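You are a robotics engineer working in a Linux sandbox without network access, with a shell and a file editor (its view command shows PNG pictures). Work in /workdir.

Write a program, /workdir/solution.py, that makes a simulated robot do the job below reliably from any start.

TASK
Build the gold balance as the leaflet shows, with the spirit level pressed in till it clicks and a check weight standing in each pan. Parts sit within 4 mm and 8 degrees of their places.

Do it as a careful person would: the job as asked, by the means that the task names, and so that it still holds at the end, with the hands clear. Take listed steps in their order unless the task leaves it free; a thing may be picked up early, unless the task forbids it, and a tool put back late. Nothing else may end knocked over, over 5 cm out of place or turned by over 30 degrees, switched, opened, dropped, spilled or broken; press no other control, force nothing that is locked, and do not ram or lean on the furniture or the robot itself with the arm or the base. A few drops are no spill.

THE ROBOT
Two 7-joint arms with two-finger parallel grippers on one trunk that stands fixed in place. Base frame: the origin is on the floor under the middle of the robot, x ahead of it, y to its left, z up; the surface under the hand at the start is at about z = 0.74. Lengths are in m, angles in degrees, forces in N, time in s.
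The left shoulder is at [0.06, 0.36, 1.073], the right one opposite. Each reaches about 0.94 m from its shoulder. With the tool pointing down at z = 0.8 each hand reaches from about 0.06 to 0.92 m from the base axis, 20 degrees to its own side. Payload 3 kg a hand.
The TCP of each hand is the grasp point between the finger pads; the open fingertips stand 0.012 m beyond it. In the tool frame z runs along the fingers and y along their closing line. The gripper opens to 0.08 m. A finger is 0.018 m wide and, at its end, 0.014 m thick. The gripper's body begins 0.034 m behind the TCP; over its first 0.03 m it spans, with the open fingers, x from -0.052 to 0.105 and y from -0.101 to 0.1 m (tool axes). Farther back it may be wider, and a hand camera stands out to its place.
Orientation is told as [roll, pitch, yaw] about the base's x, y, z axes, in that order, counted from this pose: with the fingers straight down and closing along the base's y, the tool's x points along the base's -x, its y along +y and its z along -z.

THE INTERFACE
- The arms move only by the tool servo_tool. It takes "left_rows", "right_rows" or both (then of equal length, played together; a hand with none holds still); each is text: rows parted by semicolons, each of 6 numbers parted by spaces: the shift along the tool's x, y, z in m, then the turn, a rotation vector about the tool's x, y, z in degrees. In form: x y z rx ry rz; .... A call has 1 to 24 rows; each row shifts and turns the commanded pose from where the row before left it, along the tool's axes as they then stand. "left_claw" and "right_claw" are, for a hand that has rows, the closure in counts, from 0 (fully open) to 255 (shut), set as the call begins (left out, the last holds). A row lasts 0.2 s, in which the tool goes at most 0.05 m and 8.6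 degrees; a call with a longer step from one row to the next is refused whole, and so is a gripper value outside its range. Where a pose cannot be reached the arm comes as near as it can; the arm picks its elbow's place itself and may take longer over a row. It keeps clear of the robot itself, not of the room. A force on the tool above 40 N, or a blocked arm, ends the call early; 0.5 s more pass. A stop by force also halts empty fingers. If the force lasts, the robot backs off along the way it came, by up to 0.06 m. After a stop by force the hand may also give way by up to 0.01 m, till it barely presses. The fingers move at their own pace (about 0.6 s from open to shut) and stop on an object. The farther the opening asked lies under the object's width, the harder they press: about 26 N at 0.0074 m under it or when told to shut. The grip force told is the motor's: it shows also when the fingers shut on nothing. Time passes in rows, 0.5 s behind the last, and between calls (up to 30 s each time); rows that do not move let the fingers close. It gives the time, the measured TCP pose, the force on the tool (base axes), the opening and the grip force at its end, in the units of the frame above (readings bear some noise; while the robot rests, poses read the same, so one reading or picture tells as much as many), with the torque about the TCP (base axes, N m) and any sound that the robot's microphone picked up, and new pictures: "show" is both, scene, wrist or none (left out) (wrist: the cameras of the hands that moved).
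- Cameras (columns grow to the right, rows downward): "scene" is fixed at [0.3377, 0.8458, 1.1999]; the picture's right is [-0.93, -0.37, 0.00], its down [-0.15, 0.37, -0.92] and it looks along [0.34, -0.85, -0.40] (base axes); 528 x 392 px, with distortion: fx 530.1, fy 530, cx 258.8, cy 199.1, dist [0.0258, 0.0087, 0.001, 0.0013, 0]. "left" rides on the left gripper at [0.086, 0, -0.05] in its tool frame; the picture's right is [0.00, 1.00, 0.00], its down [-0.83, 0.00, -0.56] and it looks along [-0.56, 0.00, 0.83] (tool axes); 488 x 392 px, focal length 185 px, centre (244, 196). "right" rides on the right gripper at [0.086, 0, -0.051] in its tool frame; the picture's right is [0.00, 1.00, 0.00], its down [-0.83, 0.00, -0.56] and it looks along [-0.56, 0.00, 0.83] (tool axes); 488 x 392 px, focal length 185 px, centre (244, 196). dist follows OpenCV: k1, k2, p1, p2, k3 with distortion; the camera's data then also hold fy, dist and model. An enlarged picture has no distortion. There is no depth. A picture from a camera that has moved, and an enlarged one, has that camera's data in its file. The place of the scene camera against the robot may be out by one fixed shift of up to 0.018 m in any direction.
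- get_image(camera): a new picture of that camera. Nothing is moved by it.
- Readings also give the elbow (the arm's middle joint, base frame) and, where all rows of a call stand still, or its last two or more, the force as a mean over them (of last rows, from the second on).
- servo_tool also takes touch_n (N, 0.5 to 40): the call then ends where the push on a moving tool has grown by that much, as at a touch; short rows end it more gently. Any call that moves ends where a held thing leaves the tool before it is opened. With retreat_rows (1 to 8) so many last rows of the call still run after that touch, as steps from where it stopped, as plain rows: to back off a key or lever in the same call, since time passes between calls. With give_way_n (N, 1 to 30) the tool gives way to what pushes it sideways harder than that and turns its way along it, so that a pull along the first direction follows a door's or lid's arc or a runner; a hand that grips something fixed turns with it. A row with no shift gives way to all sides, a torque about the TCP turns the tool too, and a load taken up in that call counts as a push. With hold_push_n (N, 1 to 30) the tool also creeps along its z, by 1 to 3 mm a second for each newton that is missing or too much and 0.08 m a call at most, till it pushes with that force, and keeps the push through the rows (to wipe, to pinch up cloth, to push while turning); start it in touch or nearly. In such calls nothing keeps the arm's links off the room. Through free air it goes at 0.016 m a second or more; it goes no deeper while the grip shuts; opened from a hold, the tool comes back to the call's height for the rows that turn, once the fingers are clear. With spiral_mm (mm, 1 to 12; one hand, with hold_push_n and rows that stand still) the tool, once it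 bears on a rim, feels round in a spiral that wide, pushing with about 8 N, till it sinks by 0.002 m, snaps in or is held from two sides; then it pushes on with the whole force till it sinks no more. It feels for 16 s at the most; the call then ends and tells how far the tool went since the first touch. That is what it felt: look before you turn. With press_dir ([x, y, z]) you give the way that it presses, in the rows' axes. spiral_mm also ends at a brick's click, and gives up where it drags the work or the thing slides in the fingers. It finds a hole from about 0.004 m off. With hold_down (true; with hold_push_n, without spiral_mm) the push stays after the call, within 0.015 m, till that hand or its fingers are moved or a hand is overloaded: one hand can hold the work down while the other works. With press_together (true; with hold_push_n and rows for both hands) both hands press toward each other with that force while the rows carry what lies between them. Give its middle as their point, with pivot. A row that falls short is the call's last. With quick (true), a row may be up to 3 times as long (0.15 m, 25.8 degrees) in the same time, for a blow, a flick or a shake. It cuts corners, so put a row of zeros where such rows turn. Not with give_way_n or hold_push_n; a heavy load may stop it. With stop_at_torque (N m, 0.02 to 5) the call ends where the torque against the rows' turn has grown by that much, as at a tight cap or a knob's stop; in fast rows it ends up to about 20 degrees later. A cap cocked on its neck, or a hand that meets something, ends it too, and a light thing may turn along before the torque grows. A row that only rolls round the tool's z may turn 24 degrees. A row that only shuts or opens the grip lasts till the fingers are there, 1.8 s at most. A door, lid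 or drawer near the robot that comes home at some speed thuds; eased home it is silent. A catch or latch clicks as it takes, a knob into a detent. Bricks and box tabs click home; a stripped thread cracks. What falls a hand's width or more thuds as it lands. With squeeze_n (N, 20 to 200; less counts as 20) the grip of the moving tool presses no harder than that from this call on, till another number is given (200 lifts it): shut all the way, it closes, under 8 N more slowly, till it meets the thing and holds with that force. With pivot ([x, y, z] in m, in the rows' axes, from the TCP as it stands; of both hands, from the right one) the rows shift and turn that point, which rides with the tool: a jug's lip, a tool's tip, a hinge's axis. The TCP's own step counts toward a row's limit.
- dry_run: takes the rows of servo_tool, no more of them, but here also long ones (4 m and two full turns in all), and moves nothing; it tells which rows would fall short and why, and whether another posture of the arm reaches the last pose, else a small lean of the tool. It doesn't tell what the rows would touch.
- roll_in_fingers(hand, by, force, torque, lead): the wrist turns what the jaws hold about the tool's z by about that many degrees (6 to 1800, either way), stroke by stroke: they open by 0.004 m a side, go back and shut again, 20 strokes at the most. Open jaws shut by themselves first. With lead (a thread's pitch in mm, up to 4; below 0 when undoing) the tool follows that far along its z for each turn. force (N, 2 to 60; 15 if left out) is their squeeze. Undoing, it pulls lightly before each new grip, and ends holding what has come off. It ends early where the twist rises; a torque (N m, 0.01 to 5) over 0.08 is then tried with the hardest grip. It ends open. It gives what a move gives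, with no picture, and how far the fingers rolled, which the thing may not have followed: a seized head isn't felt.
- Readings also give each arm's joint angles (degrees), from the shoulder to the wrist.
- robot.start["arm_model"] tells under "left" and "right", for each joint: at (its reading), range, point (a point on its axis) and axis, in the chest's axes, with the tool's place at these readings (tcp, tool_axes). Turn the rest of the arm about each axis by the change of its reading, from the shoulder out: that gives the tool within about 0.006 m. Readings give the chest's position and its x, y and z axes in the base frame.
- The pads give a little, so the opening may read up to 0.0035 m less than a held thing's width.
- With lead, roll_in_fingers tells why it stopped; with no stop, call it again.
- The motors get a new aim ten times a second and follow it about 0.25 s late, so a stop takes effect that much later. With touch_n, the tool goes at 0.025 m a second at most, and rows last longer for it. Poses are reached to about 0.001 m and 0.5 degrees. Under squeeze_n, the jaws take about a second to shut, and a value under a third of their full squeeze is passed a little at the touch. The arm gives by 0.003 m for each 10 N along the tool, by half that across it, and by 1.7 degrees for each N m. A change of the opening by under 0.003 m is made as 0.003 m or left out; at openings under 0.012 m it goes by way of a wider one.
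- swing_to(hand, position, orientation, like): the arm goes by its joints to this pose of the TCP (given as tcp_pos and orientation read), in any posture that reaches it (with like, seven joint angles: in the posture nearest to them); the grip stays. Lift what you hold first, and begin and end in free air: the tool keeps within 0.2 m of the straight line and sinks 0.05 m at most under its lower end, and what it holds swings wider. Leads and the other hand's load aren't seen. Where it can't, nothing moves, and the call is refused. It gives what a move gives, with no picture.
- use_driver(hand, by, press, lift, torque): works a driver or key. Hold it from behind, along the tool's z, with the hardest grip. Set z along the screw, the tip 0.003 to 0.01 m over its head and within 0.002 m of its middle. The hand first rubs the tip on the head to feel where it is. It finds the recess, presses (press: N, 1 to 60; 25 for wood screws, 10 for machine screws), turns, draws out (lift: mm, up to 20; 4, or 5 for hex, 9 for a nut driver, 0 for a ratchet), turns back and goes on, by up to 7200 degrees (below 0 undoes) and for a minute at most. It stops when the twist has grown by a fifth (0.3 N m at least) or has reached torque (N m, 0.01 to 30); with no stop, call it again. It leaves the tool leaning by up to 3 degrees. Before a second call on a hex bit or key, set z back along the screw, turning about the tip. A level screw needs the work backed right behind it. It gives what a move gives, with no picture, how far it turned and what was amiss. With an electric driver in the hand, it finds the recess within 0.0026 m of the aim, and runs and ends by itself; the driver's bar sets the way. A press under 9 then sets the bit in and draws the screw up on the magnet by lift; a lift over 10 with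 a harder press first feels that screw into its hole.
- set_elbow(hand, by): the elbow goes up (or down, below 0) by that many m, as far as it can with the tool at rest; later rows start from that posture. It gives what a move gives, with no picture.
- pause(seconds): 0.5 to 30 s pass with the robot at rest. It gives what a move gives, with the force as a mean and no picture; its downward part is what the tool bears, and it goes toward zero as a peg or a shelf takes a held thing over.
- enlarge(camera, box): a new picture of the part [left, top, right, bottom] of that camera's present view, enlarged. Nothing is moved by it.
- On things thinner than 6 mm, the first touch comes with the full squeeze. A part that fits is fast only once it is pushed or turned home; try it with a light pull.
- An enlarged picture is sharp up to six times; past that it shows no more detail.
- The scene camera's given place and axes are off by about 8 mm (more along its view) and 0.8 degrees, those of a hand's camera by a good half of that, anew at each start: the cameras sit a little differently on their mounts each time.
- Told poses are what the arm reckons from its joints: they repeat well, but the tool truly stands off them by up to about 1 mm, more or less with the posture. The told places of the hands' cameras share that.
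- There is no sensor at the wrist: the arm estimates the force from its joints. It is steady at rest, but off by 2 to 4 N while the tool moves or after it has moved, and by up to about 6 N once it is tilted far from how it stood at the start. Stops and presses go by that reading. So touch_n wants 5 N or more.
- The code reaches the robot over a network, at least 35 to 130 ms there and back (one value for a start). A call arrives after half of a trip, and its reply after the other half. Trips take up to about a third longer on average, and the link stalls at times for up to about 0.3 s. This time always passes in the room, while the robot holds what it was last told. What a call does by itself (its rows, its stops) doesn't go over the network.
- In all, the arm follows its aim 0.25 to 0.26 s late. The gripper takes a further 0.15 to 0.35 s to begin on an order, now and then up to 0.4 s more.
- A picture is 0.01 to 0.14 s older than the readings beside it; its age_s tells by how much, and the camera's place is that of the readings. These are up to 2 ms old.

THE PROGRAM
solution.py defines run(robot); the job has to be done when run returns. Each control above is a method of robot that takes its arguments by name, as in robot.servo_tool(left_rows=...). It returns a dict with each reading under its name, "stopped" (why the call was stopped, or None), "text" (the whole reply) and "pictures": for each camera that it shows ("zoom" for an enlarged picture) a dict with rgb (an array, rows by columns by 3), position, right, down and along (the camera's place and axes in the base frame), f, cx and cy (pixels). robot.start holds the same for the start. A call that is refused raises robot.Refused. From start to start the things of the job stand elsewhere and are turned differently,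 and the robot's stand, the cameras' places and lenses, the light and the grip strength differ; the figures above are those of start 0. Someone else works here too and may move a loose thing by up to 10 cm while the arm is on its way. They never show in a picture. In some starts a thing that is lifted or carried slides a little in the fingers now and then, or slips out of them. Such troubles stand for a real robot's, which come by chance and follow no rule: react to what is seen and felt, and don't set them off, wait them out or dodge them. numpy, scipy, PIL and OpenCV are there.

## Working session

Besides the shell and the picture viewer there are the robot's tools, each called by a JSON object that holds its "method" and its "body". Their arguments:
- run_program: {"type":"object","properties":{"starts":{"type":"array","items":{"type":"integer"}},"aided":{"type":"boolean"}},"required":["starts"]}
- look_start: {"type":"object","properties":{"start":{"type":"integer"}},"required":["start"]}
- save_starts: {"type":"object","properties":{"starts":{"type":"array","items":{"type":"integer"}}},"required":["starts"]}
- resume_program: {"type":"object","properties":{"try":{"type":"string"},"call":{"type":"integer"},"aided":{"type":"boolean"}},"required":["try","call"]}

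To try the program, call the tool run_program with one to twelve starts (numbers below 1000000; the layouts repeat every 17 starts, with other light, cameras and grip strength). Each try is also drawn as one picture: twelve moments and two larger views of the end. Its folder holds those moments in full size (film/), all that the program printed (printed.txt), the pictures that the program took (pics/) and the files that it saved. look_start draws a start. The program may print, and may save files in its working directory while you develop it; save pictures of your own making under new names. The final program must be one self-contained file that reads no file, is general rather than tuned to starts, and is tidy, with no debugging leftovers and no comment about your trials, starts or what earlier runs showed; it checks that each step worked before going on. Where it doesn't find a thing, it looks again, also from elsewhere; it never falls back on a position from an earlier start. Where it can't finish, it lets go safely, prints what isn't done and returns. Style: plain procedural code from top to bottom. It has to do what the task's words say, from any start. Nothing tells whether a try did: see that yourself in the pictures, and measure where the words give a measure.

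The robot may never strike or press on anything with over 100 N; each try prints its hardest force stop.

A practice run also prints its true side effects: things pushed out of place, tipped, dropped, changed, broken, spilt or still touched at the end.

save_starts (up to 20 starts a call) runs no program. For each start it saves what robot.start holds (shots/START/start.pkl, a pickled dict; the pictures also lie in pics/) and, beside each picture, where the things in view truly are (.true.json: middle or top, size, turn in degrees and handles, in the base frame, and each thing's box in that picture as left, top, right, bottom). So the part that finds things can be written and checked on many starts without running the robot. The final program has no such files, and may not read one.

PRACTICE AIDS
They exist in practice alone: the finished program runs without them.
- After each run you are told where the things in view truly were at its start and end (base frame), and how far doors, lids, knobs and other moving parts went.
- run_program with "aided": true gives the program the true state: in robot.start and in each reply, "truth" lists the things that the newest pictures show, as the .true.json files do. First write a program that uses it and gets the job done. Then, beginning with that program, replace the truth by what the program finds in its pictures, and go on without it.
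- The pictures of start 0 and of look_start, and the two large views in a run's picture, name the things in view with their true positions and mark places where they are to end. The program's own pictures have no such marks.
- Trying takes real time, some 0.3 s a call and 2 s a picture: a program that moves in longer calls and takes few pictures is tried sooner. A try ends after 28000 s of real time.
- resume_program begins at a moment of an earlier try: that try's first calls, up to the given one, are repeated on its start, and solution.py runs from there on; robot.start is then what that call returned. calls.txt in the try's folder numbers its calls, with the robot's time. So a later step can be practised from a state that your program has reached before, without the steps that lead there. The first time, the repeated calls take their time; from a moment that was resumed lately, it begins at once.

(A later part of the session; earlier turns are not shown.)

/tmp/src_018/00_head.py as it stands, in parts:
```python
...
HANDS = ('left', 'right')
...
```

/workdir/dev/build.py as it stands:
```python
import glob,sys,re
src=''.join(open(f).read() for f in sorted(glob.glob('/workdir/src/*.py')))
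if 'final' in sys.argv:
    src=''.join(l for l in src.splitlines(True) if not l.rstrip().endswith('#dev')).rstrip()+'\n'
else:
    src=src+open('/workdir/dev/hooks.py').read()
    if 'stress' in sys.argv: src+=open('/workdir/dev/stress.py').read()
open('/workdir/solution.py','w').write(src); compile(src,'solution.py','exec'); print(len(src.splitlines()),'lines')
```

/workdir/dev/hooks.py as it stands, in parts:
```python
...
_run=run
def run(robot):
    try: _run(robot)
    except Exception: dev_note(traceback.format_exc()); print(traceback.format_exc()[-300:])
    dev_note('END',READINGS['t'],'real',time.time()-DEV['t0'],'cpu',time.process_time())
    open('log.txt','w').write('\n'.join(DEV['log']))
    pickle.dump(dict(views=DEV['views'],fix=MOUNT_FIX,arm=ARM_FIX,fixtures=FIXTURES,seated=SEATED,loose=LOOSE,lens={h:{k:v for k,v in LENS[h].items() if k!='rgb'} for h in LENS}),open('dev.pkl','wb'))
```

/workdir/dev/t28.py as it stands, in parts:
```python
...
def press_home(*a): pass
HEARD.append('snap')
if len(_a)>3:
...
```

```bash
cd /workdir && cat src/00_head.py src/25_kit.py src/50_move.py; cat dev/t23.py dev/stress.py dev/hooks.py
```

```text
"""Builds the gold balance: finds the parts with the hand cameras and sets them in, step by step."""
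import collections
import functools
import itertools

import cv2
import numpy as np
from numpy.linalg import inv, norm
from scipy import ndimage
from scipy.optimize import least_squares, linear_sum_assignment
from scipy.spatial.transform import Rotation

MM = 0.001
UP = np.array([0.0, 0.0, 1.0])
HANDS = ('left', 'right')
SIDE = dict(left=1, right=-1)
SHOULDER = {hand: np.array([0.06, 0.36 * SIDE[hand], 1.073]) for hand in HANDS}
UPPER_ARM, FOREARM, WRIST_OFFSET, FLANGE_LENGTH = 0.3265, 0.3925, 0.088, 0.207
FOREARM_KINK = np.radians(12.1)
PARKED_POSTURE = [0, -35, 0, 145, 0, 70, 0]  # joint angles with the elbow up, away from the walls
TABLE_ABOUT = 0.74
WORK_AREA = (-0.28, 0.25, -0.54, 0.53)  # where parts are searched for, from the marble's middle: x from, to, y from, to
MAP_CORNER, MAP_SIZE = np.array([0.1, -0.8]), (1200, 1600)  # height maps, in cells of 1 mm
BLURS = (2.5, 1.2)  # pixels, for a coarse and a fine search

READINGS = {}  # the robot's newest readings
HEARD = []  # the sounds that the robot has picked up
AIM = {}  # the pose that each hand was last sent to
LENS = {}  # each hand camera's told mount on the tool, focal length and centre
MOUNT_FIX = {hand: np.eye(4) for hand in HANDS}  # each camera's true pose against the told one
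ARM_FIX = {hand: np.zeros(3) for hand in HANDS}  # the shift that makes both arms agree on where the base is
FIXTURES = {}  # the poses of the base, the board and the leaflet
LOOSE = []  # the parts that are not yet set in, each a dict with its kind and pose
SEATED = {}  # the parts that are, by the name of their seat
MISSED = []  # tool poses at which taking or leaving a part failed
SURVEY_NUMBERS = itertools.count()
UNSEEN = []  # the kinds that were still missing when the table was last searched


# ---------------------------------------------------------------- the kit, in mm
# A part's frame lies in the middle of its foot. The frames of the base and of the job board lie in the middle of the
# marble's top, with x to the back.

BOARD_TOP = -24
TABLE_TOP = -33

SHAPES = dict(
    base=make_shape([box(-49.9, 49.9, -130, 130, BOARD_TOP, -0.6)],
                    [ring(9.35, 0, (0, 92), 1.5), ring(9.35, 0, (0, -92), 1.5), ring(8.3, 0, (-33, 0), 1.5),
                     oblong(-12.3, 12.3, -9.35, 9.35, 0, 1.5), oblong(-42, -28, 25, 95, 0.1)], spacing=2.5),
    label=make_shape([box(-42, -28, 25, 95, -4, 0.1)]),
    board=make_shape([box(-200, 90, -370, 370, TABLE_TOP, BOARD_TOP),
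                      box(-58, -51, -78, 78, BOARD_TOP, -18), box(51, 58, -78, 78, BOARD_TOP, -18),
                      box(-30, 30, 131, 138, BOARD_TOP, -18), box(-30, 30, -138, -131, BOARD_TOP, -18),
                      box(-131, -99, 56, 64, BOARD_TOP, -16), box(-131, -99, -64, -56, BOARD_TOP, -16),
                      box(0, 30, 240, 340, BOARD_TOP, -11), box(-6, 36, 172, 208, BOARD_TOP, -11),
                      box(12, 38, -260, -170, BOARD_TOP, 13),
                      box(-85, -65, 174, 206, BOARD_TOP, -8), box(-87, -63, 248, 272, BOARD_TOP, -13)],
                     [ring(4.1, 13, (25, -191), 0.8), ring(4.1, 13, (25, -239), 0.8)], spacing=4),
    leaflet=make_shape([box(0, 300, -210, 210, -2, 0)],
                       [oblong(19, 73, -196, -57, 0), ring(15, 0, (46, -78)), ring(15, 0, (46, -175)),
                        oblong(8, 96, -51, 101, 0)], spacing=6),
    level=make_shape([lathe((7, 0), (8, 1), (8, 13.6), (7, 14.6))], [ring(3, 14.6)], 1),
    collar=make_shape([lathe((7, 0), (7.5, 0.5), (7.5, 9.5), (7, 10))], [ring(2.8, 10, sunk=1)], 1),
    post=make_shape([lathe((8, 0), (9, 1), (9, 40), (8.9, 40), (9, 41), (9, 66.4), (8.4, 67))], [ring(4, 67, sunk=4)]),
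    carrier=make_shape([lathe((1.3, 0), (3.5, 6), (3.5, 34), (8.5, 34), (9, 34.5), (9, 43.2), (8.2, 44), (4.5, 44),
                              (4.5, 49), (3.5, 50))], spacing=1),
    weight=make_shape([lathe((8.4, 0), (9, 0.6), (9, 22), (5.5, 24.5), (5.5, 26), (8, 28), (8, 29.5), (6.5, 31))],
                      spacing=1),
    pan=make_shape([lathe((10, 0), (10, 7), (24, 9), (29, 14), (29, 23))], [ring(27.8, 23)], 2),
    pointer=make_shape([lathe((1.5, 0), (2.3, 1), (2.3, 8), (6, 8), (6, 16.5), (4.5, 18), (1.9, 18), (0.6, 50))],
                       spacing=1),
    plate=make_shape([box(-1.4, 1.4, -7, 7, 0, 44), box(-1.4, 1.4, -23, 23, 44, 72)]),
    pillar=make_shape([box(-12, 12, -9, 9, 0, 66), box(-12, -6.3, -9, 9, 66, 76), box(6.3, 12, -9, 9, 66, 76),
                       box(-12, -6.3, -9, -2.75, 76, 84.2), box(-12, -6.3, 2.75, 9, 76, 84.2),
                       box(6.3, 12, -9, -2.75, 76, 84.2), box(6.3, 12, 2.75, 9, 76, 84.2),
                       box(12, 23.8, -10.3, 10.3, 56, 76)], [oblong(15.9, 19.9, -7.3, 7.3, 76, 2)]),
    beam=make_shape([box(-5.5, 5.5, -82, 82, 0, 14), box(-9.7, 9.7, 82, 102, 0, 14), box(-9.7, 9.7, -102, -82, 0, 14),
                     box(-12.6, -5.5, -2.3, 2.3, 7.6, 12), box(5.5, 12.6, -2.3, 2.3, 7.6, 12),
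                     lathe((2.5, 14), (2.5, 21), (1.5, 22), at=(0, 46)),
                     lathe((2.5, 14), (2.5, 21), (1.5, 22), at=(0, -46))],
                    [ring(5.6, 14, (0, 92)), ring(5.6, 14, (0, -92)), ring(3.7, 14)], 2),
    hand=make_shape([box(-20, 20, -103, 103, -105, -34),
                     box(-53, -20, -18, 18, -82, -44), box(20, 95, -13, 13, -80, -60),
                     tipped(box(-13, 13, -13, 13, -26, 0), pose((86 * MM, 0, -50 * MM)) @ turn('y', -34)),
                     lathe((55, -260), (55, -105))], spacing=20, skin=12),
    finger=make_shape([box(-9, 9, 0, 14, -8, 12), box(-10.5, 10.5, 10, 26, -34, -24),
                       tipped(box(-10, 10, 0, 7, -27, 0), pose((0, 7 * MM, -6 * MM)) @ turn('x', 33))], skin=4.7),
)
MATERIAL = dict(leaflet='grey', level='brass', collar='brass', post='brass', carrier='steel', weight='steel',
                pan='brass', pointer='red', plate='brass', pillar='brass', beam='black')
LEAST_MERIT = dict(brass=0.42, red=0.42, steel=0.36, black=0.36)  # mirrors and dark things have faint outlines
LOOK_ALIKES = [('pan',), ('beam',), ('pointer',), ('pillar', 'post'), ('plate',), ('level', 'collar'),
               ('weight', 'carrier')]

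# Spots that tell a part's ends and its look-alikes apart: their colour, their places, and the way they face.
SIGNS = dict(level=[('lime', [(5, 0, 14.6), (-5, 0, 14.6), (0, 5, 14.6), (0, -5, 14.6)], UP)],
             collar=[('dark', [(0, 0, 9)], UP), ('dark', [(0, 0, 1)], -UP)],
             post=[('dark', [(0, 0, 63)], UP)],
             plate=[('grey', [(-1.4, 15, 52), (-1.4, -15, 52), (-1.4, 15, 66), (-1.4, -15, 66)], (-1, 0, 0)),
                    ('brass', [(1.4, 15, 52), (1.4, -15, 52), (1.4, 15, 66), (1.4, -15, 66)], (1, 0, 0))])

# The ways in which a part can rest on a level surface.
DOWN = turn('y', 180)
UPRIGHT, LYING = np.eye(4), turn('y', 90)
RESTS = dict(leaflet=[turn('y', -62)], level=[UPRIGHT, LYING], collar=[UPRIGHT, LYING], post=[UPRIGHT, LYING],
             weight=[UPRIGHT, LYING], carrier=[UPRIGHT, turn('y', 80), turn('y', 65), turn('y', 100)],
             pan=[UPRIGHT, turn('y', 25), DOWN], pointer=[LYING, turn('y', 97), UPRIGHT], plate=[LYING, turn('y', -90)],
             beam=[UPRIGHT, turn('y', 80), turn('y', -80), turn('y', 138), turn('y', -138)],
             pillar=[UPRIGHT, turn('x', 90), turn('x', -90), turn('y', -90), turn('y', 78)])

# Where a part stands in the board's wooden holders, and how deep.
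HOLDERS = dict(pillar=([(15, 190, -21)], 10), post=([(14.7, 263, -21), (14.7, 317, -21)], 10),
               carrier=([(25, -191, -21), (25, -239, -21)], 34),
               plate=([(-75, 190, -22)], 14), pointer=([(-75, 260, -21)], 8))
PERCHES = [(-115, 60, -16), (-115, -60, -16)]  # the tops of the beam's two rests, over which a flat part stands out

# The ways to hold a part, best first: the axis along which the fingers close, the part's width there, and two
# corners of the area between the fingers.
GRIPS = dict(level=[('y', 16, (0, 0, 1), (0, 0, 13.6)), ('z', 14.6, (-5, -5, 7.3), (5, 5, 7.3))],
             collar=[('y', 15, (0, 0, 0.5), (0, 0, 9.5)), ('z', 10, (-5, -5, 5), (5, 5, 5))],
             post=[('y', 18, (0, 0, 25), (0, 0, 66)), ('y', 18, (0, 0, 2), (0, 0, 30))],
             carrier=[('y', 18, (0, 0, 34.5), (0, 0, 43.2)), ('y', 7, (0, 0, 10), (0, 0, 30)),
                      ('z', 10, (-6.4, -3, 39), (-5, 3, 39))],
             weight=[('y', 18, (0, 0, 1), (0, 0, 22)), ('z', 31, (-4, -4, 15.5), (4, 4, 15.5))],
             pan=[('y', 58, (0, 0, 14), (0, 0, 23))],
             pointer=[('y', 12, (0, 0, 8), (0, 0, 16.5)), ('y', 3.4, (0, 0, 19), (0, 0, 30))],
             plate=[('x', 2.8, (0, -8, 48), (0, 8, 72)), ('y', 46, (-0.7, 0, 44), (0.7, 0, 72))],
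             pillar=[('y', 18, (-8, 0, 35), (8, 0, 74)), ('x', 24, (0, -8, 25), (0, 8, 50)),
                     ('x', 35.8, (5.9, -8, 57), (5.9, 8, 75)), ('y', 20.6, (12, 0, 56), (23.8, 0, 76)),
                     ('z', 20, (13, -10, 66), (23.8, 10, 66))],
             beam=[('x', 11, (0, 18, 0), (0, 72, 14)), ('x', 11, (0, -72, 0), (0, -18, 14))])
EQUAL_GRIPS = dict(pillar=3, beam=2)  # so many of a kind's first grips are as good as each other

# From how many degrees of tilt a part safely rights itself when it is let go.
SELF_RIGHTING = dict(level=30, collar=36, weight=16)
OVERTURNED = dict(pan=75, beam=35)  # from which tilt on a part has to be tipped back before all else; 100 for the rest

# The leaflet's steps in their order: the part, what it sits on, its place there, and how deep it goes in.
SEATS = {
    'spirit level': ('level', 'base', (-33, 0, -4.5), 4.5),
    'pillar': ('pillar', 'base', (0, 0, -14), 14),
    'left post': ('post', 'base', (0, 92, -14), 14),
    'right post': ('post', 'base', (0, -92, -14), 14),
    'index plate': ('plate', 'pillar', (17.9, 0, 61.5), 14.5),
    'beam': ('beam', 'pillar', (0, 0, 68.4), 18),
    'left collar': ('collar', 'beam', (0, 46, 14), 8),
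    'right collar': ('collar', 'beam', (0, -46, 14), 8),
    'pointer': ('pointer', 'beam', (0, 0, 6), 8),
    'left carrier': ('carrier', 'beam', (0, 92, -20), 34),
    'right carrier': ('carrier', 'beam', (0, -92, -20), 34),
    'left pan': ('pan', 'left carrier', (0, 0, 44), 6),
    'right pan': ('pan', 'right carrier', (0, 0, 44), 6),
    'left weight': ('weight', 'left pan', (0, 0, 10.3), 13),
    'right weight': ('weight', 'right pan', (0, 0, 10.3), 13),
}


# ---------------------------------------------------------------- where a hand can be

def things(*but):
    """All that stands on the table, as (kind, pose), but for some parts."""
    parts = [part for part in LOOSE + list(SEATED.values()) if not any(part is other for other in but)]
    return list(FIXTURES.items()) + [(part['kind'], part['pose']) for part in parts]


def seat_pose(name):
    """Where a step's part belongs, going by where the part under it is or will be."""
    parent, place = SEATS[name][1:3]
    under = FIXTURES['base'] if parent == 'base' else SEATED[parent]['pose'] if parent in SEATED else seat_pose(parent)
    return pose(apply(under, np.array(place) * MM), FIXTURES['base'][:3, :3])


def skyline(load=None):
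    """The heights to keep above on the way: any part that is still loose might stand anywhere."""
    kinds = [SEATS[name][0] for name in SEATS if name not in SEATED]
    tallest = max((SHAPES[kind]['size'][2] for kind in kinds), default=0)
    return np.maximum(widened(height_map(things(load)), 14), table_height() + tallest + 7 * MM)


def tool_pose(hand):
    angles = Rotation.from_euler('xyz', READINGS[hand + '_orientation'], degrees=True)
    return pose(READINGS[hand + '_tcp_pos'] + ARM_FIX[hand], angles.as_matrix()) @ DOWN


def bearing(hand, positions):
    """The direction in which positions lie from the shoulder, in degrees."""
    ahead, left, _ = np.moveaxis(positions - SHOULDER[hand], -1, 0)
    return np.degrees(np.arctan2(left, ahead))


def attitudes(hand, tools):
    """How tools lean from straight down (rotation vectors) and are twisted from the arm's bearing, in degrees."""
    pointing = tools[:, :3, 2]
    leans = unit(np.cross(-UP, pointing)) * np.degrees(np.arccos(np.clip(-pointing[:, 2:], -1, 1)))
    closing = Rotation.from_rotvec(-leans, degrees=True).apply(tools[:, :3, 1])
    twists = np.degrees(np.arctan2(-closing[:, 0], closing[:, 1])) - bearing(hand, tools[:, :3, 3])
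    return leans, (twists + 135) % 360 - 135


def stances(hand, positions, leans, twists):
    """Tool poses from their positions and attitudes."""
    yaws = Rotation.from_rotvec(np.outer(twists + bearing(hand, positions), UP), degrees=True)
    tools = np.tile(np.eye(4), (len(positions), 1, 1))
    tools[:, :3, :3] = (Rotation.from_rotvec(leans, degrees=True) * yaws).as_matrix() @ DOWN[:3, :3]
    tools[:, :3, 3] = positions
    return tools


def wrist_states(hand, tools):
    """For an arm with its elbow up: its reach to spare, and how far its wrist is bent down and twisted, in degrees."""
    pointing = tools[:, :3, 2]
    forearm = flange = tools[:, :3, 3] - FLANGE_LENGTH * pointing - SHOULDER[hand]
    for _ in range(3):
        radial = unit(forearm - (forearm * pointing).sum(1, keepdims=True) * pointing)
        wrist = flange - WRIST_OFFSET * radial
        reach, ahead = norm(wrist, axis=1, keepdims=True), unit(wrist * [1, 1, 0])
        sag = np.arccos(np.clip((reach ** 2 + FOREARM ** 2 - UPPER_ARM ** 2) / (2 * FOREARM * reach), -1, 1))
        slope = np.arcsin(wrist[:, 2:] / reach) - sag - FOREARM_KINK
        forearm = ahead * np.cos(slope) + UP * np.sin(slope)
    along = (flange * pointing).sum(1)
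    spare = UPPER_ARM + FOREARM - np.hypot(along, norm(flange - along[:, None] * pointing, axis=1) - WRIST_OFFSET)
    bend = np.degrees(np.arctan2(-pointing[:, 2], (pointing * ahead).sum(1)) + slope[:, 0])
    x, y, _ = np.einsum('ni,nij->jn', radial, tools[:, :3, :3])
    return spare, bend, np.degrees(np.arctan2(-y, -x))


def strain(hand, tools, most_lean=55):
    """What it costs the arm to take the poses: infinite beyond its reach or its wrist's range, or near the wall."""
    leans, twists = attitudes(hand, tools)
    spare, bend, wrist_twists = wrist_states(hand, tools)
    off_middle = abs(twists + (wrist_twists - twists + 180) % 360 - 180 - 45)
    aside = abs(tools[:, 1, 3] - FLANGE_LENGTH * tools[:, 1, 2] - FIXTURES['base'][1, 3])
    cost = (norm(leans, axis=1) / 30) ** 2 + 0.3 * abs(twists) / 90 + 2 * ramp(spare, 0.05, 0.004) ** 2
    cost += 4 * ramp(off_middle, 120, 175) + 1.5 * ramp(bend, 20, 0)
    possible = (spare > 0.004) & (abs(twists - 45) < 155) & (norm(leans, axis=1) < most_lean) & (aside < 0.49)
    return np.where(possible, cost, np.inf)


def widened(heights, mm):
    return cv2.dilate(heights, cv2.getStructuringElement(cv2.MORPH_ELLIPSE, (2 * mm + 1, 2 * mm + 1)))


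def finger_poses(opening):
    return [side @ pose((0, opening / 2, 0)) for side in (UPRIGHT, turn('z', 180))]
< truncated lines 246-284 >
...ELBOW', hand, READINGS[hand + '_joint angles'])  #dev


def move(robot, routes, settle=0, opening=None, **options):
    """Takes each hand along its route, a list of poses, then rests for some rows. Gives why it stopped, or None."""
    paths = {hand: [AIM[hand]] for hand in routes}
    for hand, route in routes.items():
        for goal in route:
            paths[hand] += between(hand, paths[hand][-1], goal)
        if opening is not None:
            options[hand + '_claw'] = int(np.clip(round(255 * (1 - opening / 0.08)), 0, 255))
    length = max(map(len, paths.values())) + settle
    for first in range(0, length - 1, 24):
        rows = {hand + '_rows': rows_along((path + path[-1:] * length)[:length][first:first + 25])
                for hand, path in paths.items()}
        call(robot, robot.servo_tool, **rows, **options)
        dev_call(rows, options)  #dev
        if READINGS['stopped']:
            break
    for hand, path in paths.items():
        miss = six_of(inv(path[-1]) @ tool_pose(hand))
        astray = READINGS['stopped'] or 'hold_push_n' in options or norm(miss[:3]) > 4 * MM or norm(miss[3:]) > 0.03
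        AIM[hand] = path[-1] @ nudge(miss * (1 if astray else 0.25 if settle else 0))
    return READINGS['stopped']


def riders(opening, load=None, hold=None):
    """Points all over a hand and the part that it holds, in the tool's frame."""
    points = np.r_[SHAPES['hand']['skin'], finger_skin(opening)]
    return points if load is None else np.r_[points, apply(hold, SHAPES[load['kind']]['skin'])]


def route_to(hand, start, goal, points, heights):
    """A way up, across and down, no higher than the points that ride with the tool need to clear the heights."""
    tools = np.array([start] + between(hand, start, goal, 0.01, 4))
    height = (tools[:, 2, 3] + sunk_by(tools, points, heights)).max() + 16 * MM
    return [raised(tool, max(0, height - tool[2, 3])) for tool in (start, goal)] + [goal]


def park(robot, hand):
    """Takes a hand up and back to its own side, unless it is there."""
    goal = pose((0.43, 0.03 + 0.4 * SIDE[hand], table_height() + 0.36)) @ DOWN
    if abs(AIM[hand] - goal).max() > 0.03:
        raise_elbow(robot, hand)
        move(robot, {hand: [raised(AIM[hand], max(0, table_height() + 0.27 - AIM[hand][2, 3]))]})
        position = (goal[:3, 3] - ARM_FIX[hand]).tolist()
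        call(robot, robot.swing_to, hand=hand, position=position, orientation=[0, 0, 0], like=PARKED_POSTURE)
        dev_call({hand + '_rows': 0}, {'swing': hand})  #dev
        AIM[hand] = tool_pose(hand)
        if abs(AIM[hand] - goal).max() > 0.03:
            move(robot, {hand: [goal]})


def make_way_for(robot, hand):
    park(robot, HANDS[1 - HANDS.index(hand)])
    raise_elbow(robot, hand)


def in_reach(robot, hand, route):
    """Whether the arm can go from where it is through these poses."""
    make_way_for(robot, hand)
    path = [AIM[hand]]
    for goal in route:
        path += between(hand, path[-1], goal, 0.3, 60)
    try:
        return 'fall short' not in robot.dry_run(**{hand + '_rows': rows_along(path[:25])})['text']
    except robot.Refused:
        return False


def travel(robot, hand, goal, load=None, hold=None, settle=3, opening=None):
    """Takes a hand to a pose, with the other hand out of the way. Gives whether it got there."""
    make_way_for(robot, hand)
    route = route_to(hand, AIM[hand], goal, riders(READINGS[hand + '_grip_width'], load, hold), skyline(load))
    stopped = move(robot, {hand: route}, settle, opening)
    miss = six_of(inv(goal) @ tool_pose(hand))
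    return not stopped and norm(miss[:3]) < 5 * MM and np.degrees(norm(miss[3:])) < 2.5


# ---------------------------------------------------------------- looking

def enlarged(robot, hand, centre, half):
    """A view of the part of the hand camera's picture about a pixel, half being half its width."""
    size = np.array(LENS[hand]['rgb'].shape[1::-1])
    half = np.clip(half, size[0] / 12 + 1, size[0] / 2) * size / size[0]
    centre = np.clip(centre, half, size - half)
    reply = robot.enlarge(camera=hand, box=[int(round(edge)) for edge in (*(centre - half), *(centre + half))])
    fingers = [('finger', tool_pose(hand) @ finger) for finger in finger_poses(READINGS[hand + '_grip_width'])]
    return dev_view(make_view(hand, reply['pictures']['zoom']) | {'own hand': fingers}, reply)  #dev
    return make_view(hand, reply['pictures']['zoom']) | {'own hand': fingers}


def view_of(robot, hand, point, span):
    """A view from where the hand is, that shows about that far to each side of a point."""
    camera = tool_pose(hand) @ LENS[hand]['mount'] @ MOUNT_FIX[hand]
    half = LENS[hand]['f'] * span / apply(inv(camera), point)[2]
    return enlarged(robot, hand, project(LENS[hand], point, camera), half)


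def viewpoint(hand, point, twist, heights, lean=0, roll=0):
    """A free pose with about that attitude from which the hand looks at a point, and its cost."""
    choices = np.array(list(itertools.product((0, 8, 16, 24, 32), (-40, -20, 0, 20, 40))))
    ahead = unit((point - SHOULDER[hand]) * [1, 1, 0])
    leans = (lean + choices[:, :1]) * np.cross(ahead, UP) + roll * ahead
    tools = stances(hand, np.tile(point, (len(choices), 1)), leans, twist + choices[:, 1]) @ pose((0, 0, -85 * MM))
    lifts = np.maximum(sunk_by(tools, riders(0.08), heights) + 16 * MM, 0)
    tools = raised(tools, lifts)
    costs = strain(hand, tools) + lifts / 0.04 + (choices[:, 1] / 25) ** 2
    return tools[costs.argmin()], costs.min()


def look_at(robot, kind, where, twists, hand=None):
    """Close views of a part from several sides, by the hand that has the best view unless one is named."""
    point, heights = apply(where, SHAPES[kind]['middle']), skyline()
    stands = {hand: [viewpoint(hand, point, twist, heights) for twist in twists] for hand in HANDS}
    hand = hand or min(HANDS, key=lambda hand: sum(min(cost, 99) for _, cost in stands[hand]) - SIDE[hand] * point[1])
    if attitudes(hand, AIM[hand][None])[1][0] > np.mean(twists):
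        stands[hand].reverse()
    views = []
    for tool, cost in stands[hand]:
        if np.isfinite(cost):
            travel(robot, hand, tool, opening=0.08)
            views.append(view_of(robot, hand, point, max(48 * MM, 0.55 * max(SHAPES[kind]['size']) + 20 * MM)))
    return views


def survey(robot, opening=0.08):
    """Wide views of the whole table, by both hands at once; each time from other places."""
    for hand in HANDS:
        park(robot, hand)
    number = next(SURVEY_NUMBERS)
    back, aside = 0.035 * abs(np.sin(2.4 * number)), 0.035 * np.sin(1.7 * number)
    depth, middle = FIXTURES['board'][:2, 3] if FIXTURES else (0.7, 0)
    views = []
    for row, (ahead, lean) in enumerate([(depth - 0.2, 0), (depth - 0.055, 0), (min(depth + 0.09, 0.79), 10)]):
        for step in range(4)[::-1 if row % 2 else 1]:
            offsets = np.clip(np.array([0.405, -0.06]) - 0.115 * step + aside, -0.405, 0.405)
            tools = [pose((ahead - back, middle + y, table_height() + 0.26)) @ turn('y', -lean) @ DOWN for y in offsets]
            move(robot, {hand: [tool] for hand, tool in zip(HANDS, tools)}, 3, opening)
            views += [enlarged(robot, hand, LENS[hand]['centre'] * [1, 0.6], 122) for hand in HANDS]
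        for hand in HANDS:
            raise_elbow(robot, hand)
    return views


"""planner coverage on the simulated drops: t23.py PART OF [index...]"""
exec(open('/workdir/dev/state.py').read())
O=pickle.load(open('/workdir/dev/drops.pkl','rb'))
_ld=functools.lru_cache(1)(load_dev)
def load_dev(run):
    D=_ld(run); MOUNT_FIX.update(D['fix']); ARM_FIX.update(D['arm']); FIXTURES.clear(); FIXTURES.update(D['fixtures']); return D
make_way_for=lambda *a:None
_s=open('/workdir/dev/drops.py').read(); exec(_s[_s.index('import mujoco'):_s.index('rng=np')])
def setup(o):
    state(o['run'],o['n']); part=LOOSE[o['index']]; part['pose']=tidied(o['kind'],o['pose']); MISSED.clear(); return part
def chain(o):
    part=setup(o); steps=[]
    for i in range(6):
        plan=plan_for_step(R,[part],o['name'])
        if not plan: return False,steps
        steps.append('%s%s%.0f'%('' if plan['part'] is part else plan['part']['kind']+':','F' if plan['onto'] else 'C' if 'out' in plan else 'S',plan['cost']))
        if plan['onto']: return True,steps
        end=plan['goal']@inv(plan['tilt'])
        if 'out' in plan:
            steps[-1]+='(l%.0f t%.0f)'%(degrees_between(plan['pick'][:3,2],-UP),degrees_between(end[:3,2],UP)); end=simulate(plan['part'],raised(end,0.0005),np.zeros(3),np.zeros(3))
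        plan['part']['pose']=tidied(plan['part']['kind'],end)
    return False,steps
if __name__=='__main__' and len(sys.argv)>2:
  k,of=int(sys.argv[1]),int(sys.argv[2]); idx=list(map(int,sys.argv[3:])) or range(len(O))
  for i in list(idx)[k::of]:
    o=O[i]
    if o['pose'][2,3]<0.7: print(i,o['kind'],'OFF TABLE'); continue
    t0=time.time(); ok,steps=chain(o); rel=apply(inv(FIXTURES['base'])@o['pose'],SHAPES[o['kind']]['middle'])*1000
    print(i,'ok' if ok else 'FAIL',o['kind'],rel.round().astype(int),'base x %.2f'%FIXTURES['base'][0,3],'tilt %.0f'%degrees_between(o['pose'][:3,2],UP),steps,'%.0fs'%(time.time()-t0),flush=True)

LIMIT=7000
_travel=travel; DONE=set(); RNG=[]
def travel(robot, hand, goal, load=None, hold=None, settle=3, opening=None):
    if not RNG: RNG.append(np.random.default_rng(int(abs(robot.start['pictures']['left']['rgb'].astype(int).sum()))))
    name=steps_left()[0] if steps_left() else None
    if load is not None and name not in DONE:
        DONE.add(name)
        if RNG[0].random()<0.5:
            make_way_for(robot, hand); w=READINGS[hand+'_grip_width']
            route = route_to(hand, AIM[hand], goal, riders(w, load, hold), skyline(load)); path=[AIM[hand]]
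            for g in route[:2]: path+=between(hand,path[-1],g)
            k=int(RNG[0].integers(1,max(2,len(path)-1)))
            move(robot,{hand:path[1:k+1]})
            move(robot,{hand:path[k+1:k+3]},settle=1,opening=w+0.008)
            move(robot,{hand:[]},settle=3,opening=0)
            dev_note('STRESS DROP',load['kind'],k,len(path))
            return False
    return _travel(robot, hand, goal, load, hold, settle, opening)


# ================= development only
import pickle, time, traceback
DEV = dict(views=[], truth={}, t0=time.time(), log=[], start=None)
LIMIT=3600
NAMES={'balance pillar':'pillar','gold balance beam':'beam','index plate':'plate','red pointer':'pointer','guide post':'post','trim collar':'collar','pan carrier':'carrier','brass pan':'pan','check weight':'weight','spirit level':'level','balance base':'base'}
def _f(v):
    if isinstance(v,np.ndarray) and v.shape==(4,4): return '<%s %s>'%(_f(v[:3,3]*1000),_f(np.degrees(rotation_vector(v))))
    if isinstance(v,(np.ndarray,list,tuple)): return '['+' '.join(_f(x) for x in v)+']'
    if isinstance(v,(float,np.floating)): return ('%.4f' if abs(v)<0.1 and False else '%.2f' if abs(v)<3 else '%.1f')%v
    return str(v)
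def dev_note(*a):
    DEV['log'].append(' '.join(_f(x) for x in a))
def dev_view(view, reply):
    v={k:x for k,x in view.items()}; v['rgb']=cv2.imencode('.jpg',view['rgb'],[cv2.IMWRITE_JPEG_QUALITY,97,cv2.IMWRITE_JPEG_SAMPLING_FACTOR,cv2.IMWRITE_JPEG_SAMPLING_FACTOR_444])[1]
    v['truth']=reply.get('truth'); v['tool']=tool_pose(view['hand']); v['things']=things(); v['width']=READINGS[view['hand']+'_grip_width']
    DEV['last']=reply.get('truth') or []
    view['n']=len(DEV['views']); DEV['views'].append(v); return view
def _true(kind,where):
    c=apply(where,SHAPES[kind]['middle']); T=[t for t in DEV.get('last',[]) if NAMES.get(t['name'])==kind]
    if not T: return ''
    t=min(T,key=lambda t:norm(c-t['centre'])); return 'err%s tilt %.0f/%s'%(_f((c-t['centre'])*1000),degrees_between(where[:3,2],UP),t['tilt'])
def dev_call(rows,options):
    for h in HANDS:
        if h+'_rows' in rows:
            j=READINGS[h+'_joint angles']; e=READINGS[h+'_elbow']
            if abs(j[2])>40 or abs(j[4])>100 or abs(j[6])>160 or abs(e[1])>0.5: dev_note('  posture',h,np.round(j).astype(int),'elbow',e)
    if READINGS['t']>LIMIT or time.time()-DEV['t0']>3000: raise TimeoutError('dev limit')
    if len(DEV['log'])!=DEV.get('written'): open('log.txt','w').write('\n'.join(DEV['log'])); DEV['written']=len(DEV['log'])
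    r=READINGS; extra=[l for l in r['text'].split('\n') if l.split(':')[0] not in KEYS and 'mean force' not in l and 'joints allow' not in l and 'stops so far' not in l]
    if r['stopped'] or extra:
        dev_note('  call',{k:v for k,v in options.items() if k!='press_dir'},'|',' / '.join(extra).replace('the force on the tool changed by as much as was asked','touch').split('; the commanded')[0].replace('stopped in row','row')[:260])
KEYS={'t','chest position','chest axes','stopped_'}|{h+'_'+k for h in HANDS for k in ['tcp_pos','orientation','ft_force','moment','grip_width','gripper_force','joint angles','elbow']}
def dev_found(found):
    dev_note('found@%d'%len(DEV['views']),' '.join('%s%.0f(%.0f,%.0f,t%.0f)'%(k[:3],s*100,*apply(p,SHAPES[k]['middle'])[:2]*1000,degrees_between(p[:3,2],UP)) for k,p,s in found))
def dev_located(guess,kind,where,merit,views):
    if not views: return dev_note('NO VIEWS',kind,where)
    DEV['views'][views[-1]['n']]['located']=(guess,kind,where,merit,[v['n'] for v in views])
    dev_note('located@%d'%views[0]['n'],views[0]['hand'],guess[0],kind,merit,apply(where,SHAPES[kind]['middle'])*1000,_true(kind,where))
def dev_hand(kind,tool,hold,fits):
    best=max(fits,key=lambda e:e[0])[1]
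    DEV['views'][-1]['inhand']=(kind,tool,hold,best,fits[2][1])
    m=SHAPES[kind]['middle']
    def d(w): return _f(np.r_[(apply(inv(tool)@w,m)-apply(hold,m))*1000,np.degrees(rotation_vector(inv(tool)@w@inv(hold)))[1]])
    dev_note('inhand@%d'%(len(DEV['views'])-1),[q for q,_ in fits],d(best),'prior',_true(kind,tool@hold),'fit',_true(kind,best))
def dev_plan(part,plan):
    if plan is None: return dev_note('NO PLAN',part['kind'],part['pose'])
    def a(t):
        l,w=attitudes(plan['hand'],t[None]); return 'lean%.0f tw%.0f'%(norm(l),w[0])
    dev_note('plan',plan['part']['kind'],plan['hand'],'final' if plan['onto'] else 'STOP '+_f((plan['goal'][:3,3]*1000).round().astype(int))+' t%.0f'%degrees_between(plan['goal'][:3,2],UP),plan['cost'],'w%.0f'%(plan['width']*1000),'grip',(plan['grip'][:3,3]*1000).round().astype(int),a(plan['pick']),'->',a(plan['goal']@plan['grip']),'short%.0f'%(plan['short']*1000) if plan['short'] else '')
_run=run
def run(robot):
    try: _run(robot)
    except Exception: dev_note(traceback.format_exc()); print(traceback.format_exc()[-300:])
    dev_note('END',READINGS['t'],'real',time.time()-DEV['t0'],'cpu',time.process_time())
    open('log.txt','w').write('\n'.join(DEV['log']))
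    pickle.dump(dict(views=DEV['views'],fix=MOUNT_FIX,arm=ARM_FIX,fixtures=FIXTURES,seated=SEATED,loose=LOOSE,lens={h:{k:v for k,v in LENS[h].items() if k!='rgb'} for h in LENS}),open('dev.pkl','wb'))
```

```bash
cd /workdir && nproc && free -g && sed -i "s/^HEARD.append('snap')/HEARD.append('snap'); READINGS['t']=0/" dev/t28.py && export OMP_NUM_THREADS=1 && IDX="12 36 133 44 45 104 145 100 200 202 225 391 55 188 266 351 164 165 70 205 283 331 229 310 313" && (python dev/t28.py 0 2 $IDX > /tmp/r0.txt 2>&1 &) ; export OMP_NUM_THREADS=1; IDX="12 36 133 44 45 104 145 100 200 202 225 391 55 188 266 351 164 165 70 205 283 331 229 310 313"; (python dev/t28.py 1 2 $IDX > /tmp/r1.txt 2>&1 &); sleep 120; cat /tmp/r0.txt /tmp/r1.txt
```

```text
2
               total        used        free      shared  buff/cache   available
Mem:               3           0           3           0           0           3
Swap:              0           0           0
12 ok beam pla:S1 bea:C5 pla:F1 bea:F2 ['DIG [index plate]'] 38s
133 ok beam PUSH -90 l0 c3 100mm bea:C39 bea:C34 bea:C10 bea:F3 [] 35s
45 ok carrier car:F9 [] 2s
36 FAIL beam PUSH -90 l0 c4 60mm PUSH 90 l0 c5 100mm ['DIG []', 'DIG []'] 39s
44 ok carrier car:F9 [] 1s
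104 ok carrier car:S5 car:F9 [] 7s
```

```bash
cd /workdir && ls runs | tail -12; cat runs/020_start105/printed.txt; wc -l runs/020_start105/calls.txt; sed -n 1,5p runs/020_start105/calls.txt | cut -c1-200; grep -n "left the tool" runs/020_start105/calls.txt | cut -c1-200; sleep 200; cat /tmp/r0.txt /tmp/r1.txt
```

```text
019_start107
019_start109
019_start110
020_start105
020_start106
020_start108
020_start111
020_start112
020_start113
021_start105
021_start108
021_start113
The pillar slipped out of the fingers.
Not set in: pillar, left post, right post, index plate, beam, left collar, right collar, pointer, left carrier, right carrier, left pan, right pan, left weight, right weight.
447 runs/020_start105/calls.txt
1 1.3 s servo_tool
2 3.1 s swing_to
3 3.9 s servo_tool
4 5.2 s swing_to
5 8.1 s servo_tool
12 ok beam pla:S1 bea:C5 pla:F1 bea:F2 ['DIG [index plate]'] 38s
133 ok beam PUSH -90 l0 c3 100mm bea:C39 bea:C34 bea:C10 bea:F3 [] 35s
45 ok carrier car:F9 [] 2s
145 ok carrier car:S2 poi:S4 col:S2 col:S2 bea:C1 car:C3 bea:F2 col:F2 col:F2 poi:F3 car:S2 car:F8 car:F2 ['DIG [left carrier pointer right collar left collar beam]'] 140s
200 ok collar col:F3 [] 2s
225 ok collar col:S2 bea:C2 col:C4 bea:F2 col:F2 col:F2 ['DIG [left collar beam]'] 68s
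55 FAIL level  ['DIG []', 'DIG []'] 20s
266 ok pillar PUSH 105 l20 c8 60mm pil:S10 pil:F7 [] 26s
36 FAIL beam PUSH -90 l0 c4 60mm PUSH 90 l0 c5 100mm ['DIG []', 'DIG []'] 39s
44 ok carrier car:F9 [] 1s
104 ok carrier car:S5 car:F9 [] 7s
100 ok collar col:S2 bea:C2 col:S5 bea:F2 col:F2 col:F3 ['DIG [left collar beam]'] 84s
202 ok collar col:S2 bea:C2 col:S8 bea:F2 col:F2 col:F2 ['DIG [left collar beam]'] 66s
391 ok collar col:S2 bea:C2 col:S9 bea:F4 col:F2 col:F2 ['DIG [left collar beam]'] 75s
188 ok pillar PUSH 0 l20 c18 100mm pil:F8 [] 15s
351 FAIL pillar  ['DIG []', 'DIG []'] 18s
```

```bash
cd /workdir && sed -n 88,130p src/50_move.py; tail -5 runs/020_start105/calls.txt; ls runs/020_start105; sleep 100; cat /tmp/r0.txt /tmp/r1.txt | tail -n +1
```

```text
def finger_skin(opening):
    return np.vstack([apply(finger, SHAPES['finger']['skin']) for finger in finger_poses(opening)])


# ---------------------------------------------------------------- moving

def between(hand, start, end, step=0.04, degrees=7.5):
    """Poses on the straight way to the end, twisting the way that the wrist's range allows."""
    positions = np.array([start[:3, 3], end[:3, 3]])
    leans, twists = attitudes(hand, np.array([start, end]))
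    ends = np.c_[positions, leans, twists + bearing(hand, positions)]
    change = ends[1] - ends[0]
    count = int(max(norm(change[:3]) / step, (norm(change[3:6]) + abs(change[6])) / degrees)) + 1
    values = np.linspace(ends[0], ends[1], count + 1)[1:]
    return list(stances(hand, values[:, :3], values[:, 3:6], values[:, 6] - bearing(hand, values[:, :3])))


def rows_along(poses):
    steps = [inv(start) @ end for start, end in zip(poses, poses[1:])]
    rows = [[*step[:3, 3], *np.degrees(rotation_vector(step))] for step in steps]
    return ';'.join(' '.join(f'{value:.6f}' for value in row) for row in rows)


def call(robot, control, **arguments):
    """Works a control and keeps its readings; a refusal counts as a stop."""
    try:
        READINGS.update(control(**arguments))
        HEARD.extend(line for line in READINGS['text'].splitlines() if line.startswith('heard'))
    except robot.Refused as refusal:
        READINGS.update(stopped=str(refusal), text=str(refusal))


def raise_elbow(robot, hand):
    """Brings the elbow back up if it has swung out to the side."""
    if abs(READINGS[hand + '_joint angles'][2]) > 28:
        call(robot, robot.set_elbow, hand=hand, by=0.3)
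        dev_note('ELBOW', hand, READINGS[hand + '_joint angles'])  #dev


def move(robot, routes, settle=0, opening=None, **options):
    """Takes each hand along its route, a list of poses, then rests for some rows. Gives why it stopped, or None."""
443 749.2 s enlarge
444 753.0 s servo_tool
445 753.0 s enlarge
446 761.5 s servo_tool
447 764.8 s swing_to
calls.txt
film
film.png
pics
printed.txt
solution.py
12 ok beam pla:S1 bea:C5 pla:F1 bea:F2 ['DIG [index plate]'] 38s
133 ok beam PUSH -90 l0 c3 100mm bea:C39 bea:C34 bea:C10 bea:F3 [] 35s
45 ok carrier car:F9 [] 2s
145 ok carrier car:S2 poi:S4 col:S2 col:S2 bea:C1 car:C3 bea:F2 col:F2 col:F2 poi:F3 car:S2 car:F8 car:F2 ['DIG [left carrier pointer right collar left collar beam]'] 140s
200 ok collar col:F3 [] 2s
225 ok collar col:S2 bea:C2 col:C4 bea:F2 col:F2 col:F2 ['DIG [left collar beam]'] 68s
55 FAIL level  ['DIG []', 'DIG []'] 20s
266 ok pillar PUSH 105 l20 c8 60mm pil:S10 pil:F7 [] 26s
164 FAIL plate  ['DIG []', 'DIG []'] 33s
36 FAIL beam PUSH -90 l0 c4 60mm PUSH 90 l0 c5 100mm ['DIG []', 'DIG []'] 39s
44 ok carrier car:F9 [] 1s
104 ok carrier car:S5 car:F9 [] 7s
100 ok collar col:S2 bea:C2 col:S5 bea:F2 col:F2 col:F3 ['DIG [left collar beam]'] 84s
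202 ok collar col:S2 bea:C2 col:S8 bea:F2 col:F2 col:F2 ['DIG [left collar beam]'] 66s
391 ok collar col:S2 bea:C2 col:S9 bea:F4 col:F2 col:F2 ['DIG [left collar beam]'] 75s
188 ok pillar PUSH 0 l20 c18 100mm pil:F8 [] 15s
351 FAIL pillar  ['DIG []', 'DIG []'] 18s
165 ok plate pos:S0 pos:S0 pil:S1 pla:C10 pil:F1 pos:F1 pos:F0 pla:S6 pla:F13 ['DIG [right post left post pillar]'] 75s
```

```bash
cd /workdir && python - <<'E'
s=open('dev/hooks.py').read()
s=s.replace("def run(robot):\n    try: _run(robot)","def run(robot):\n    for h in HANDS:\n        if h not in (robot.start.get('pictures') or {}): robot.start['pictures']=(robot.start.get('pictures') or {})|robot.get_image(camera=h)['pictures']\n    try: _run(robot)")
open('dev/hooks.py','w').write(s)
E
python dev/build.py
```

```text
2329 lines
```

{"method": "resume_program", "body": {"try": "020_start105", "call": 447}}

```text
start 105: the program ran to its end; ended at 2145 s after 689 calls; force stops 0; side effects: none; picture: runs/022_start105/film.png
truly, at the start (base frame, m): balance pillar middle [0.796, -0.082, 0.783], turned -9.0 degrees; gold balance beam middle [0.505, -0.319, 0.76], turned 1.0 degrees; index plate middle [0.602, 0.152, 0.787], turned -90.0 degrees; red pointer middle [0.603, 0.222, 0.777], turned -90.0 degrees; guide post middle [0.745, 0.376, 0.749], turned 177.0 degrees; trim collar middle [0.725, 0.268, 0.754], turned 43.0 degrees; pan carrier middle [0.774, -0.244, 0.765], turned 47.0 degrees; brass pan middle [0.627, -0.423, 0.755], turned 1.0 degrees; check weight middle [0.51, -0.089, 0.764], turned -131.0 degrees; guide post middle [0.486, 0.067, 0.783], turned 118.0 degrees; trim collar middle [0.499, -0.026, 0.754], turned 93.0 degrees; pan carrier middle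 [0.776, -0.2, 0.765], turned 9.0 degrees; brass pan middle [0.703, -0.38, 0.761], turned 12.0 degrees; check weight middle [0.469, -0.102, 0.755], turned -86.0 degrees; spirit level middle [0.532, 0.202, 0.756], turned 135.0 degrees; balance job board middle [0.623, -0.038, 0.763], turned -90.0 degrees
truly, at the end (base frame, m): balance pillar middle [0.684, -0.038, 0.801], turned -90.0 degrees; gold balance beam middle [0.678, -0.038, 0.838], turned 90.0 degrees; index plate middle [0.695, -0.038, 0.856], turned -90.0 degrees; red pointer middle [0.679, -0.038, 0.858], turned -50.0 degrees; guide post middle [0.678, -0.13, 0.793], turned 140.0 degrees; trim collar middle [0.678, -0.084, 0.846], turned 90.0 degrees; pan carrier middle [0.678, -0.13, 0.832], turned 101.0 degrees; brass pan middle [0.679, -0.13, 0.863], turned 90.0 degrees; check weight middle [0.678, 0.054, 0.877], turned -114.0 degrees; guide post middle [0.678, 0.054, 0.793], turned 110.0 degrees; trim collar middle [0.679, 0.008, 0.846], turned 79.0 degrees; pan carrier middle [0.678, 0.054, 0.832], turned -102.0 degrees; brass pan middle [0.678, 0.054, 0.863], turned 50.0 degrees; check weight middle [0.679, -0.13, 0.877], turned -108.0 degrees; spirit level middle [0.645, -0.038, 0.775], turned 141.0 degrees
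The spirit level was not heard to click.
The balance is built.
```

```bash
cd /workdir; cat /tmp/r0.txt /tmp/r1.txt | tail -n +1 | grep -E "^(70|205|283|331|229|310|313) "; grep -vE "^  (call|posture)" runs/022_start105/log.txt | cut -c1-190 | sed -n 1,75p
```

```text
70 ok pointer col:S3 col:S5 bea:C2 pla:S2 poi:C5 pla:F2 bea:F3 col:F7 col:F3 poi:F15 ['DIG [right collar left collar beam index plate]'] 82s
283 ok pointer PUSH -90 l40 c11 30mm poi:C8 poi:S3 poi:F13 [] 18s
229 ok weight wei:S1 pan:S1 pan:S1 car:S2 car:S3 poi:S4 col:S2 col:S2 bea:C2 wei:C6 bea:F2 col:F2 col:F2 poi:F3 car:F3 car:F2 pan:F1 pan:F1 wei:F1 wei:S4 wei:S7 wei:F1 ['DIG [left weight right pan left pan right carrier left carrier pointer right collar left collar beam]'] 172s
313 ok weight wei:S1 pan:S1 wei:C3 pan:F1 wei:F1 wei:S6 wei:F1 ['DIG [left weight right pan]'] 46s
205 ok pointer col:S3 col:S2 bea:C2 poi:C4 bea:C7 bea:F2 col:F4 col:F2 poi:S2 poi:F15 ['DIG [right collar left collar beam]'] 102s
331 FAIL pointer PUSH 60 l30 c11 30mm col:S2 col:S2 col:F2 col:F2 col:S2 col:S2 ['DIG [right collar left collar beam index plate]', 'DIG [right collar left collar beam index plate]'] 348s
310 ok weight wei:F1 [] 2s
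calib left 0.77 0.00 0.70 <[2.79 0.33 -6.3] [-0.01 -0.41 0.28]> <[679.3 -37.5 773.3] [-0.01 0.00 -0.07]> 9
ELBOW right [5.3 35.5 15.7 98.3 9.1 49.2 -11.7]
calib right 0.77 0.00 0.70 <[3.6 0.93 -3.3] [-0.05 0.22 -0.05]> <[678.7 -38.2 773.0] [0.00 0.00 0.10]> 9
found@38 pan40(628,-422,t23) pan38(703,-379,t7) bea26(506,-319,t4) poi64(604,222,t0) pil35(805,-179,t91) pos26(487,67,t1) pos36(746,376,t90) pla33(604,152,t0) col46(500,-26,t2) col42(726,268
located@38 right pan pan 0.69 [628.0 -422.4 755.7] 
located@41 right pan pan 0.67 [704.1 -379.8 760.8] 
located@44 right beam beam 0.54 [506.2 -319.0 760.1] 
located@47 right carrier carrier 0.52 [781.9 -284.7 750.9] 
located@50 right carrier carrier 0.53 [793.7 -241.1 747.4] 
located@53 right pillar pillar 0.66 [806.0 -179.2 750.1] 
ELBOW right [9.4 12.3 21.6 140.6 -9.5 28.3 -53.0]
located@56 right weight weight 0.57 [470.0 -102.1 755.7] 
located@59 right weight weight 0.47 [511.2 -89.0 763.8] 
located@62 right level level 0.95 [646.2 -37.8 775.5] 
located@65 right collar collar 0.83 [500.2 -25.8 754.3] 
located@68 left post post 0.81 [486.8 67.2 782.9] 
located@71 left plate plate 0.88 [602.6 152.2 787.0] 
located@74 left pointer pointer 0.77 [603.8 222.3 777.0] 
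located@77 left collar collar 0.81 [725.9 268.3 753.9] 
located@80 left post post 0.66 [745.9 376.3 748.9] 
found@107 wei7(660,-110,t133)
located@107 right weight carrier 0.20 [667.2 -121.8 777.6] 
found@134 wei6(635,-150,t99)
located@134 right weight weight 0.22 [644.9 -160.9 785.5] 
off seat spirit level [0.26 0.09 -0.44] 0.11
located@137 right level level 0.93 [646.2 -37.9 775.7] 
off seat spirit level [0.22 -0.06 -0.28] 0.37
located@140 right level level 0.95 [646.1 -38.0 775.7] 
off seat spirit level [0.18 -0.14 -0.23] 0.18
located@143 right level level 0.93 [646.2 -37.9 775.6] 
off seat spirit level [0.26 -0.04 -0.36] 0.08
STEP spirit level 1298.5
plan pillar right STOP [570 -80 759] t90 8.4 w20 grip [20 21 66] lean1 tw-11 -> lean5 tw145 
pregrasp@146 pillar 0.72 [0.60 0.10 -0.07]
grasped 20.0 20.0 [-1.05 -0.11 -0.12]
inhand@147 [0.37 0.41 0.38] [-3.7 0.06 5.6 -14.6] prior  fit 
lowered [1.91 0.97 9.1] [-1.10 0.90 -2.90]
inhand@148 [0.55 0.69 0.64] [-7.3 -0.22 3.5 -17.8] prior  fit 
lowered [-1.36 0.39 0.13] [-0.10 1.20 -3.7]
located@149 right pillar pillar 0.70 [561.4 -37.8 759.2] 
plan pillar left final 13.7 w36 grip [6 13 66] lean45 tw128 -> lean45 tw-58 
pregrasp@152 pillar 0.80 [-0.38 -0.13 -0.02]
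grasped 35.9 35.8 [-0.13 -0.43 -0.85]
inhand@153 [0.88 0.81 0.76] [-0.98 0.61 0.66 -0.99] prior  fit 
parent base 0.77 [0.01 -0.98 -0.05]
lowered [-0.11 0.09 -0.61] [-2.70 0.90 0.50]
ELBOW left [6.1 48.0 24.9 93.0 45.8 33.1 -106.8]
located@154 left pillar pillar 0.77 [685.0 -37.9 799.9] 
off seat pillar [0.13 -0.06 -1.36] 0.39
off seat pillar [0.13 -0.06 -1.36] 0.39
STEP pillar 1396.1
plan post left final 0.17 w18 grip [0 0 36] lean0 tw-4 -> lean0 tw-19 
pregrasp@157 post 0.71 [-0.04 -0.12 -0.06]
grasped 17.8 18.0 [-0.03 0.01 -0.03]
inhand@158 [0.75 0.71 0.67] [-0.05 0.73 0.36 0.24] prior  fit 
parent base 0.78 [0.19 -0.03 -0.02]
lowered [0.31 -0.79 12.0] [-2.30 -0.30 1.50]
SPIRAL [-0.09 -0.19 0.22] [-1.20 -0.80 2.40]
located@159 left post post 0.85 [679.0 53.8 792.6] 
off seat left post [0.09 -0.34 -0.01] 0.14
off seat left post [0.09 -0.34 -0.01] 0.14
STEP left post 1434.9
ELBOW left [46.5 40.2 -24.0 93.1 19.9 50.7 48.5]
plan post left STOP [534 116 758] t90 0.71 w18 grip [-5 0 32] lean0 tw86 -> lean0 tw-60 
pregrasp@162 post 0.73 [-0.39 0.51 0.06]
grasped 17.4 18.0 [0.68 -0.49 0.12]
inhand@163 [0.71 0.65 0.58] [0.07 0.81 0.28 -0.06] prior  fit 
lowered [0.51 0.32 -0.91] [-0.20 -0.60 0.90]
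located@164 left post post 0.65 [534.2 82.7 757.6] 
plan post left final 6.9 w18 grip [-8 0 43] lean45 tw-59 -> lean45 tw61 
pregrasp@167 post 0.73 [-0.35 0.47 -0.07]
grasped 17.8 18.0 [-0.18 -0.07 -0.35]
inhand@168 [0.77 0.71 0.66] [-0.93 0.07 0.06 -1.28] prior  fit 
parent base 0.86 [1.46 0.42 0.02]
lowered [-0.23 -0.06 11.7] [0.30 -1.10 -0.40]
```

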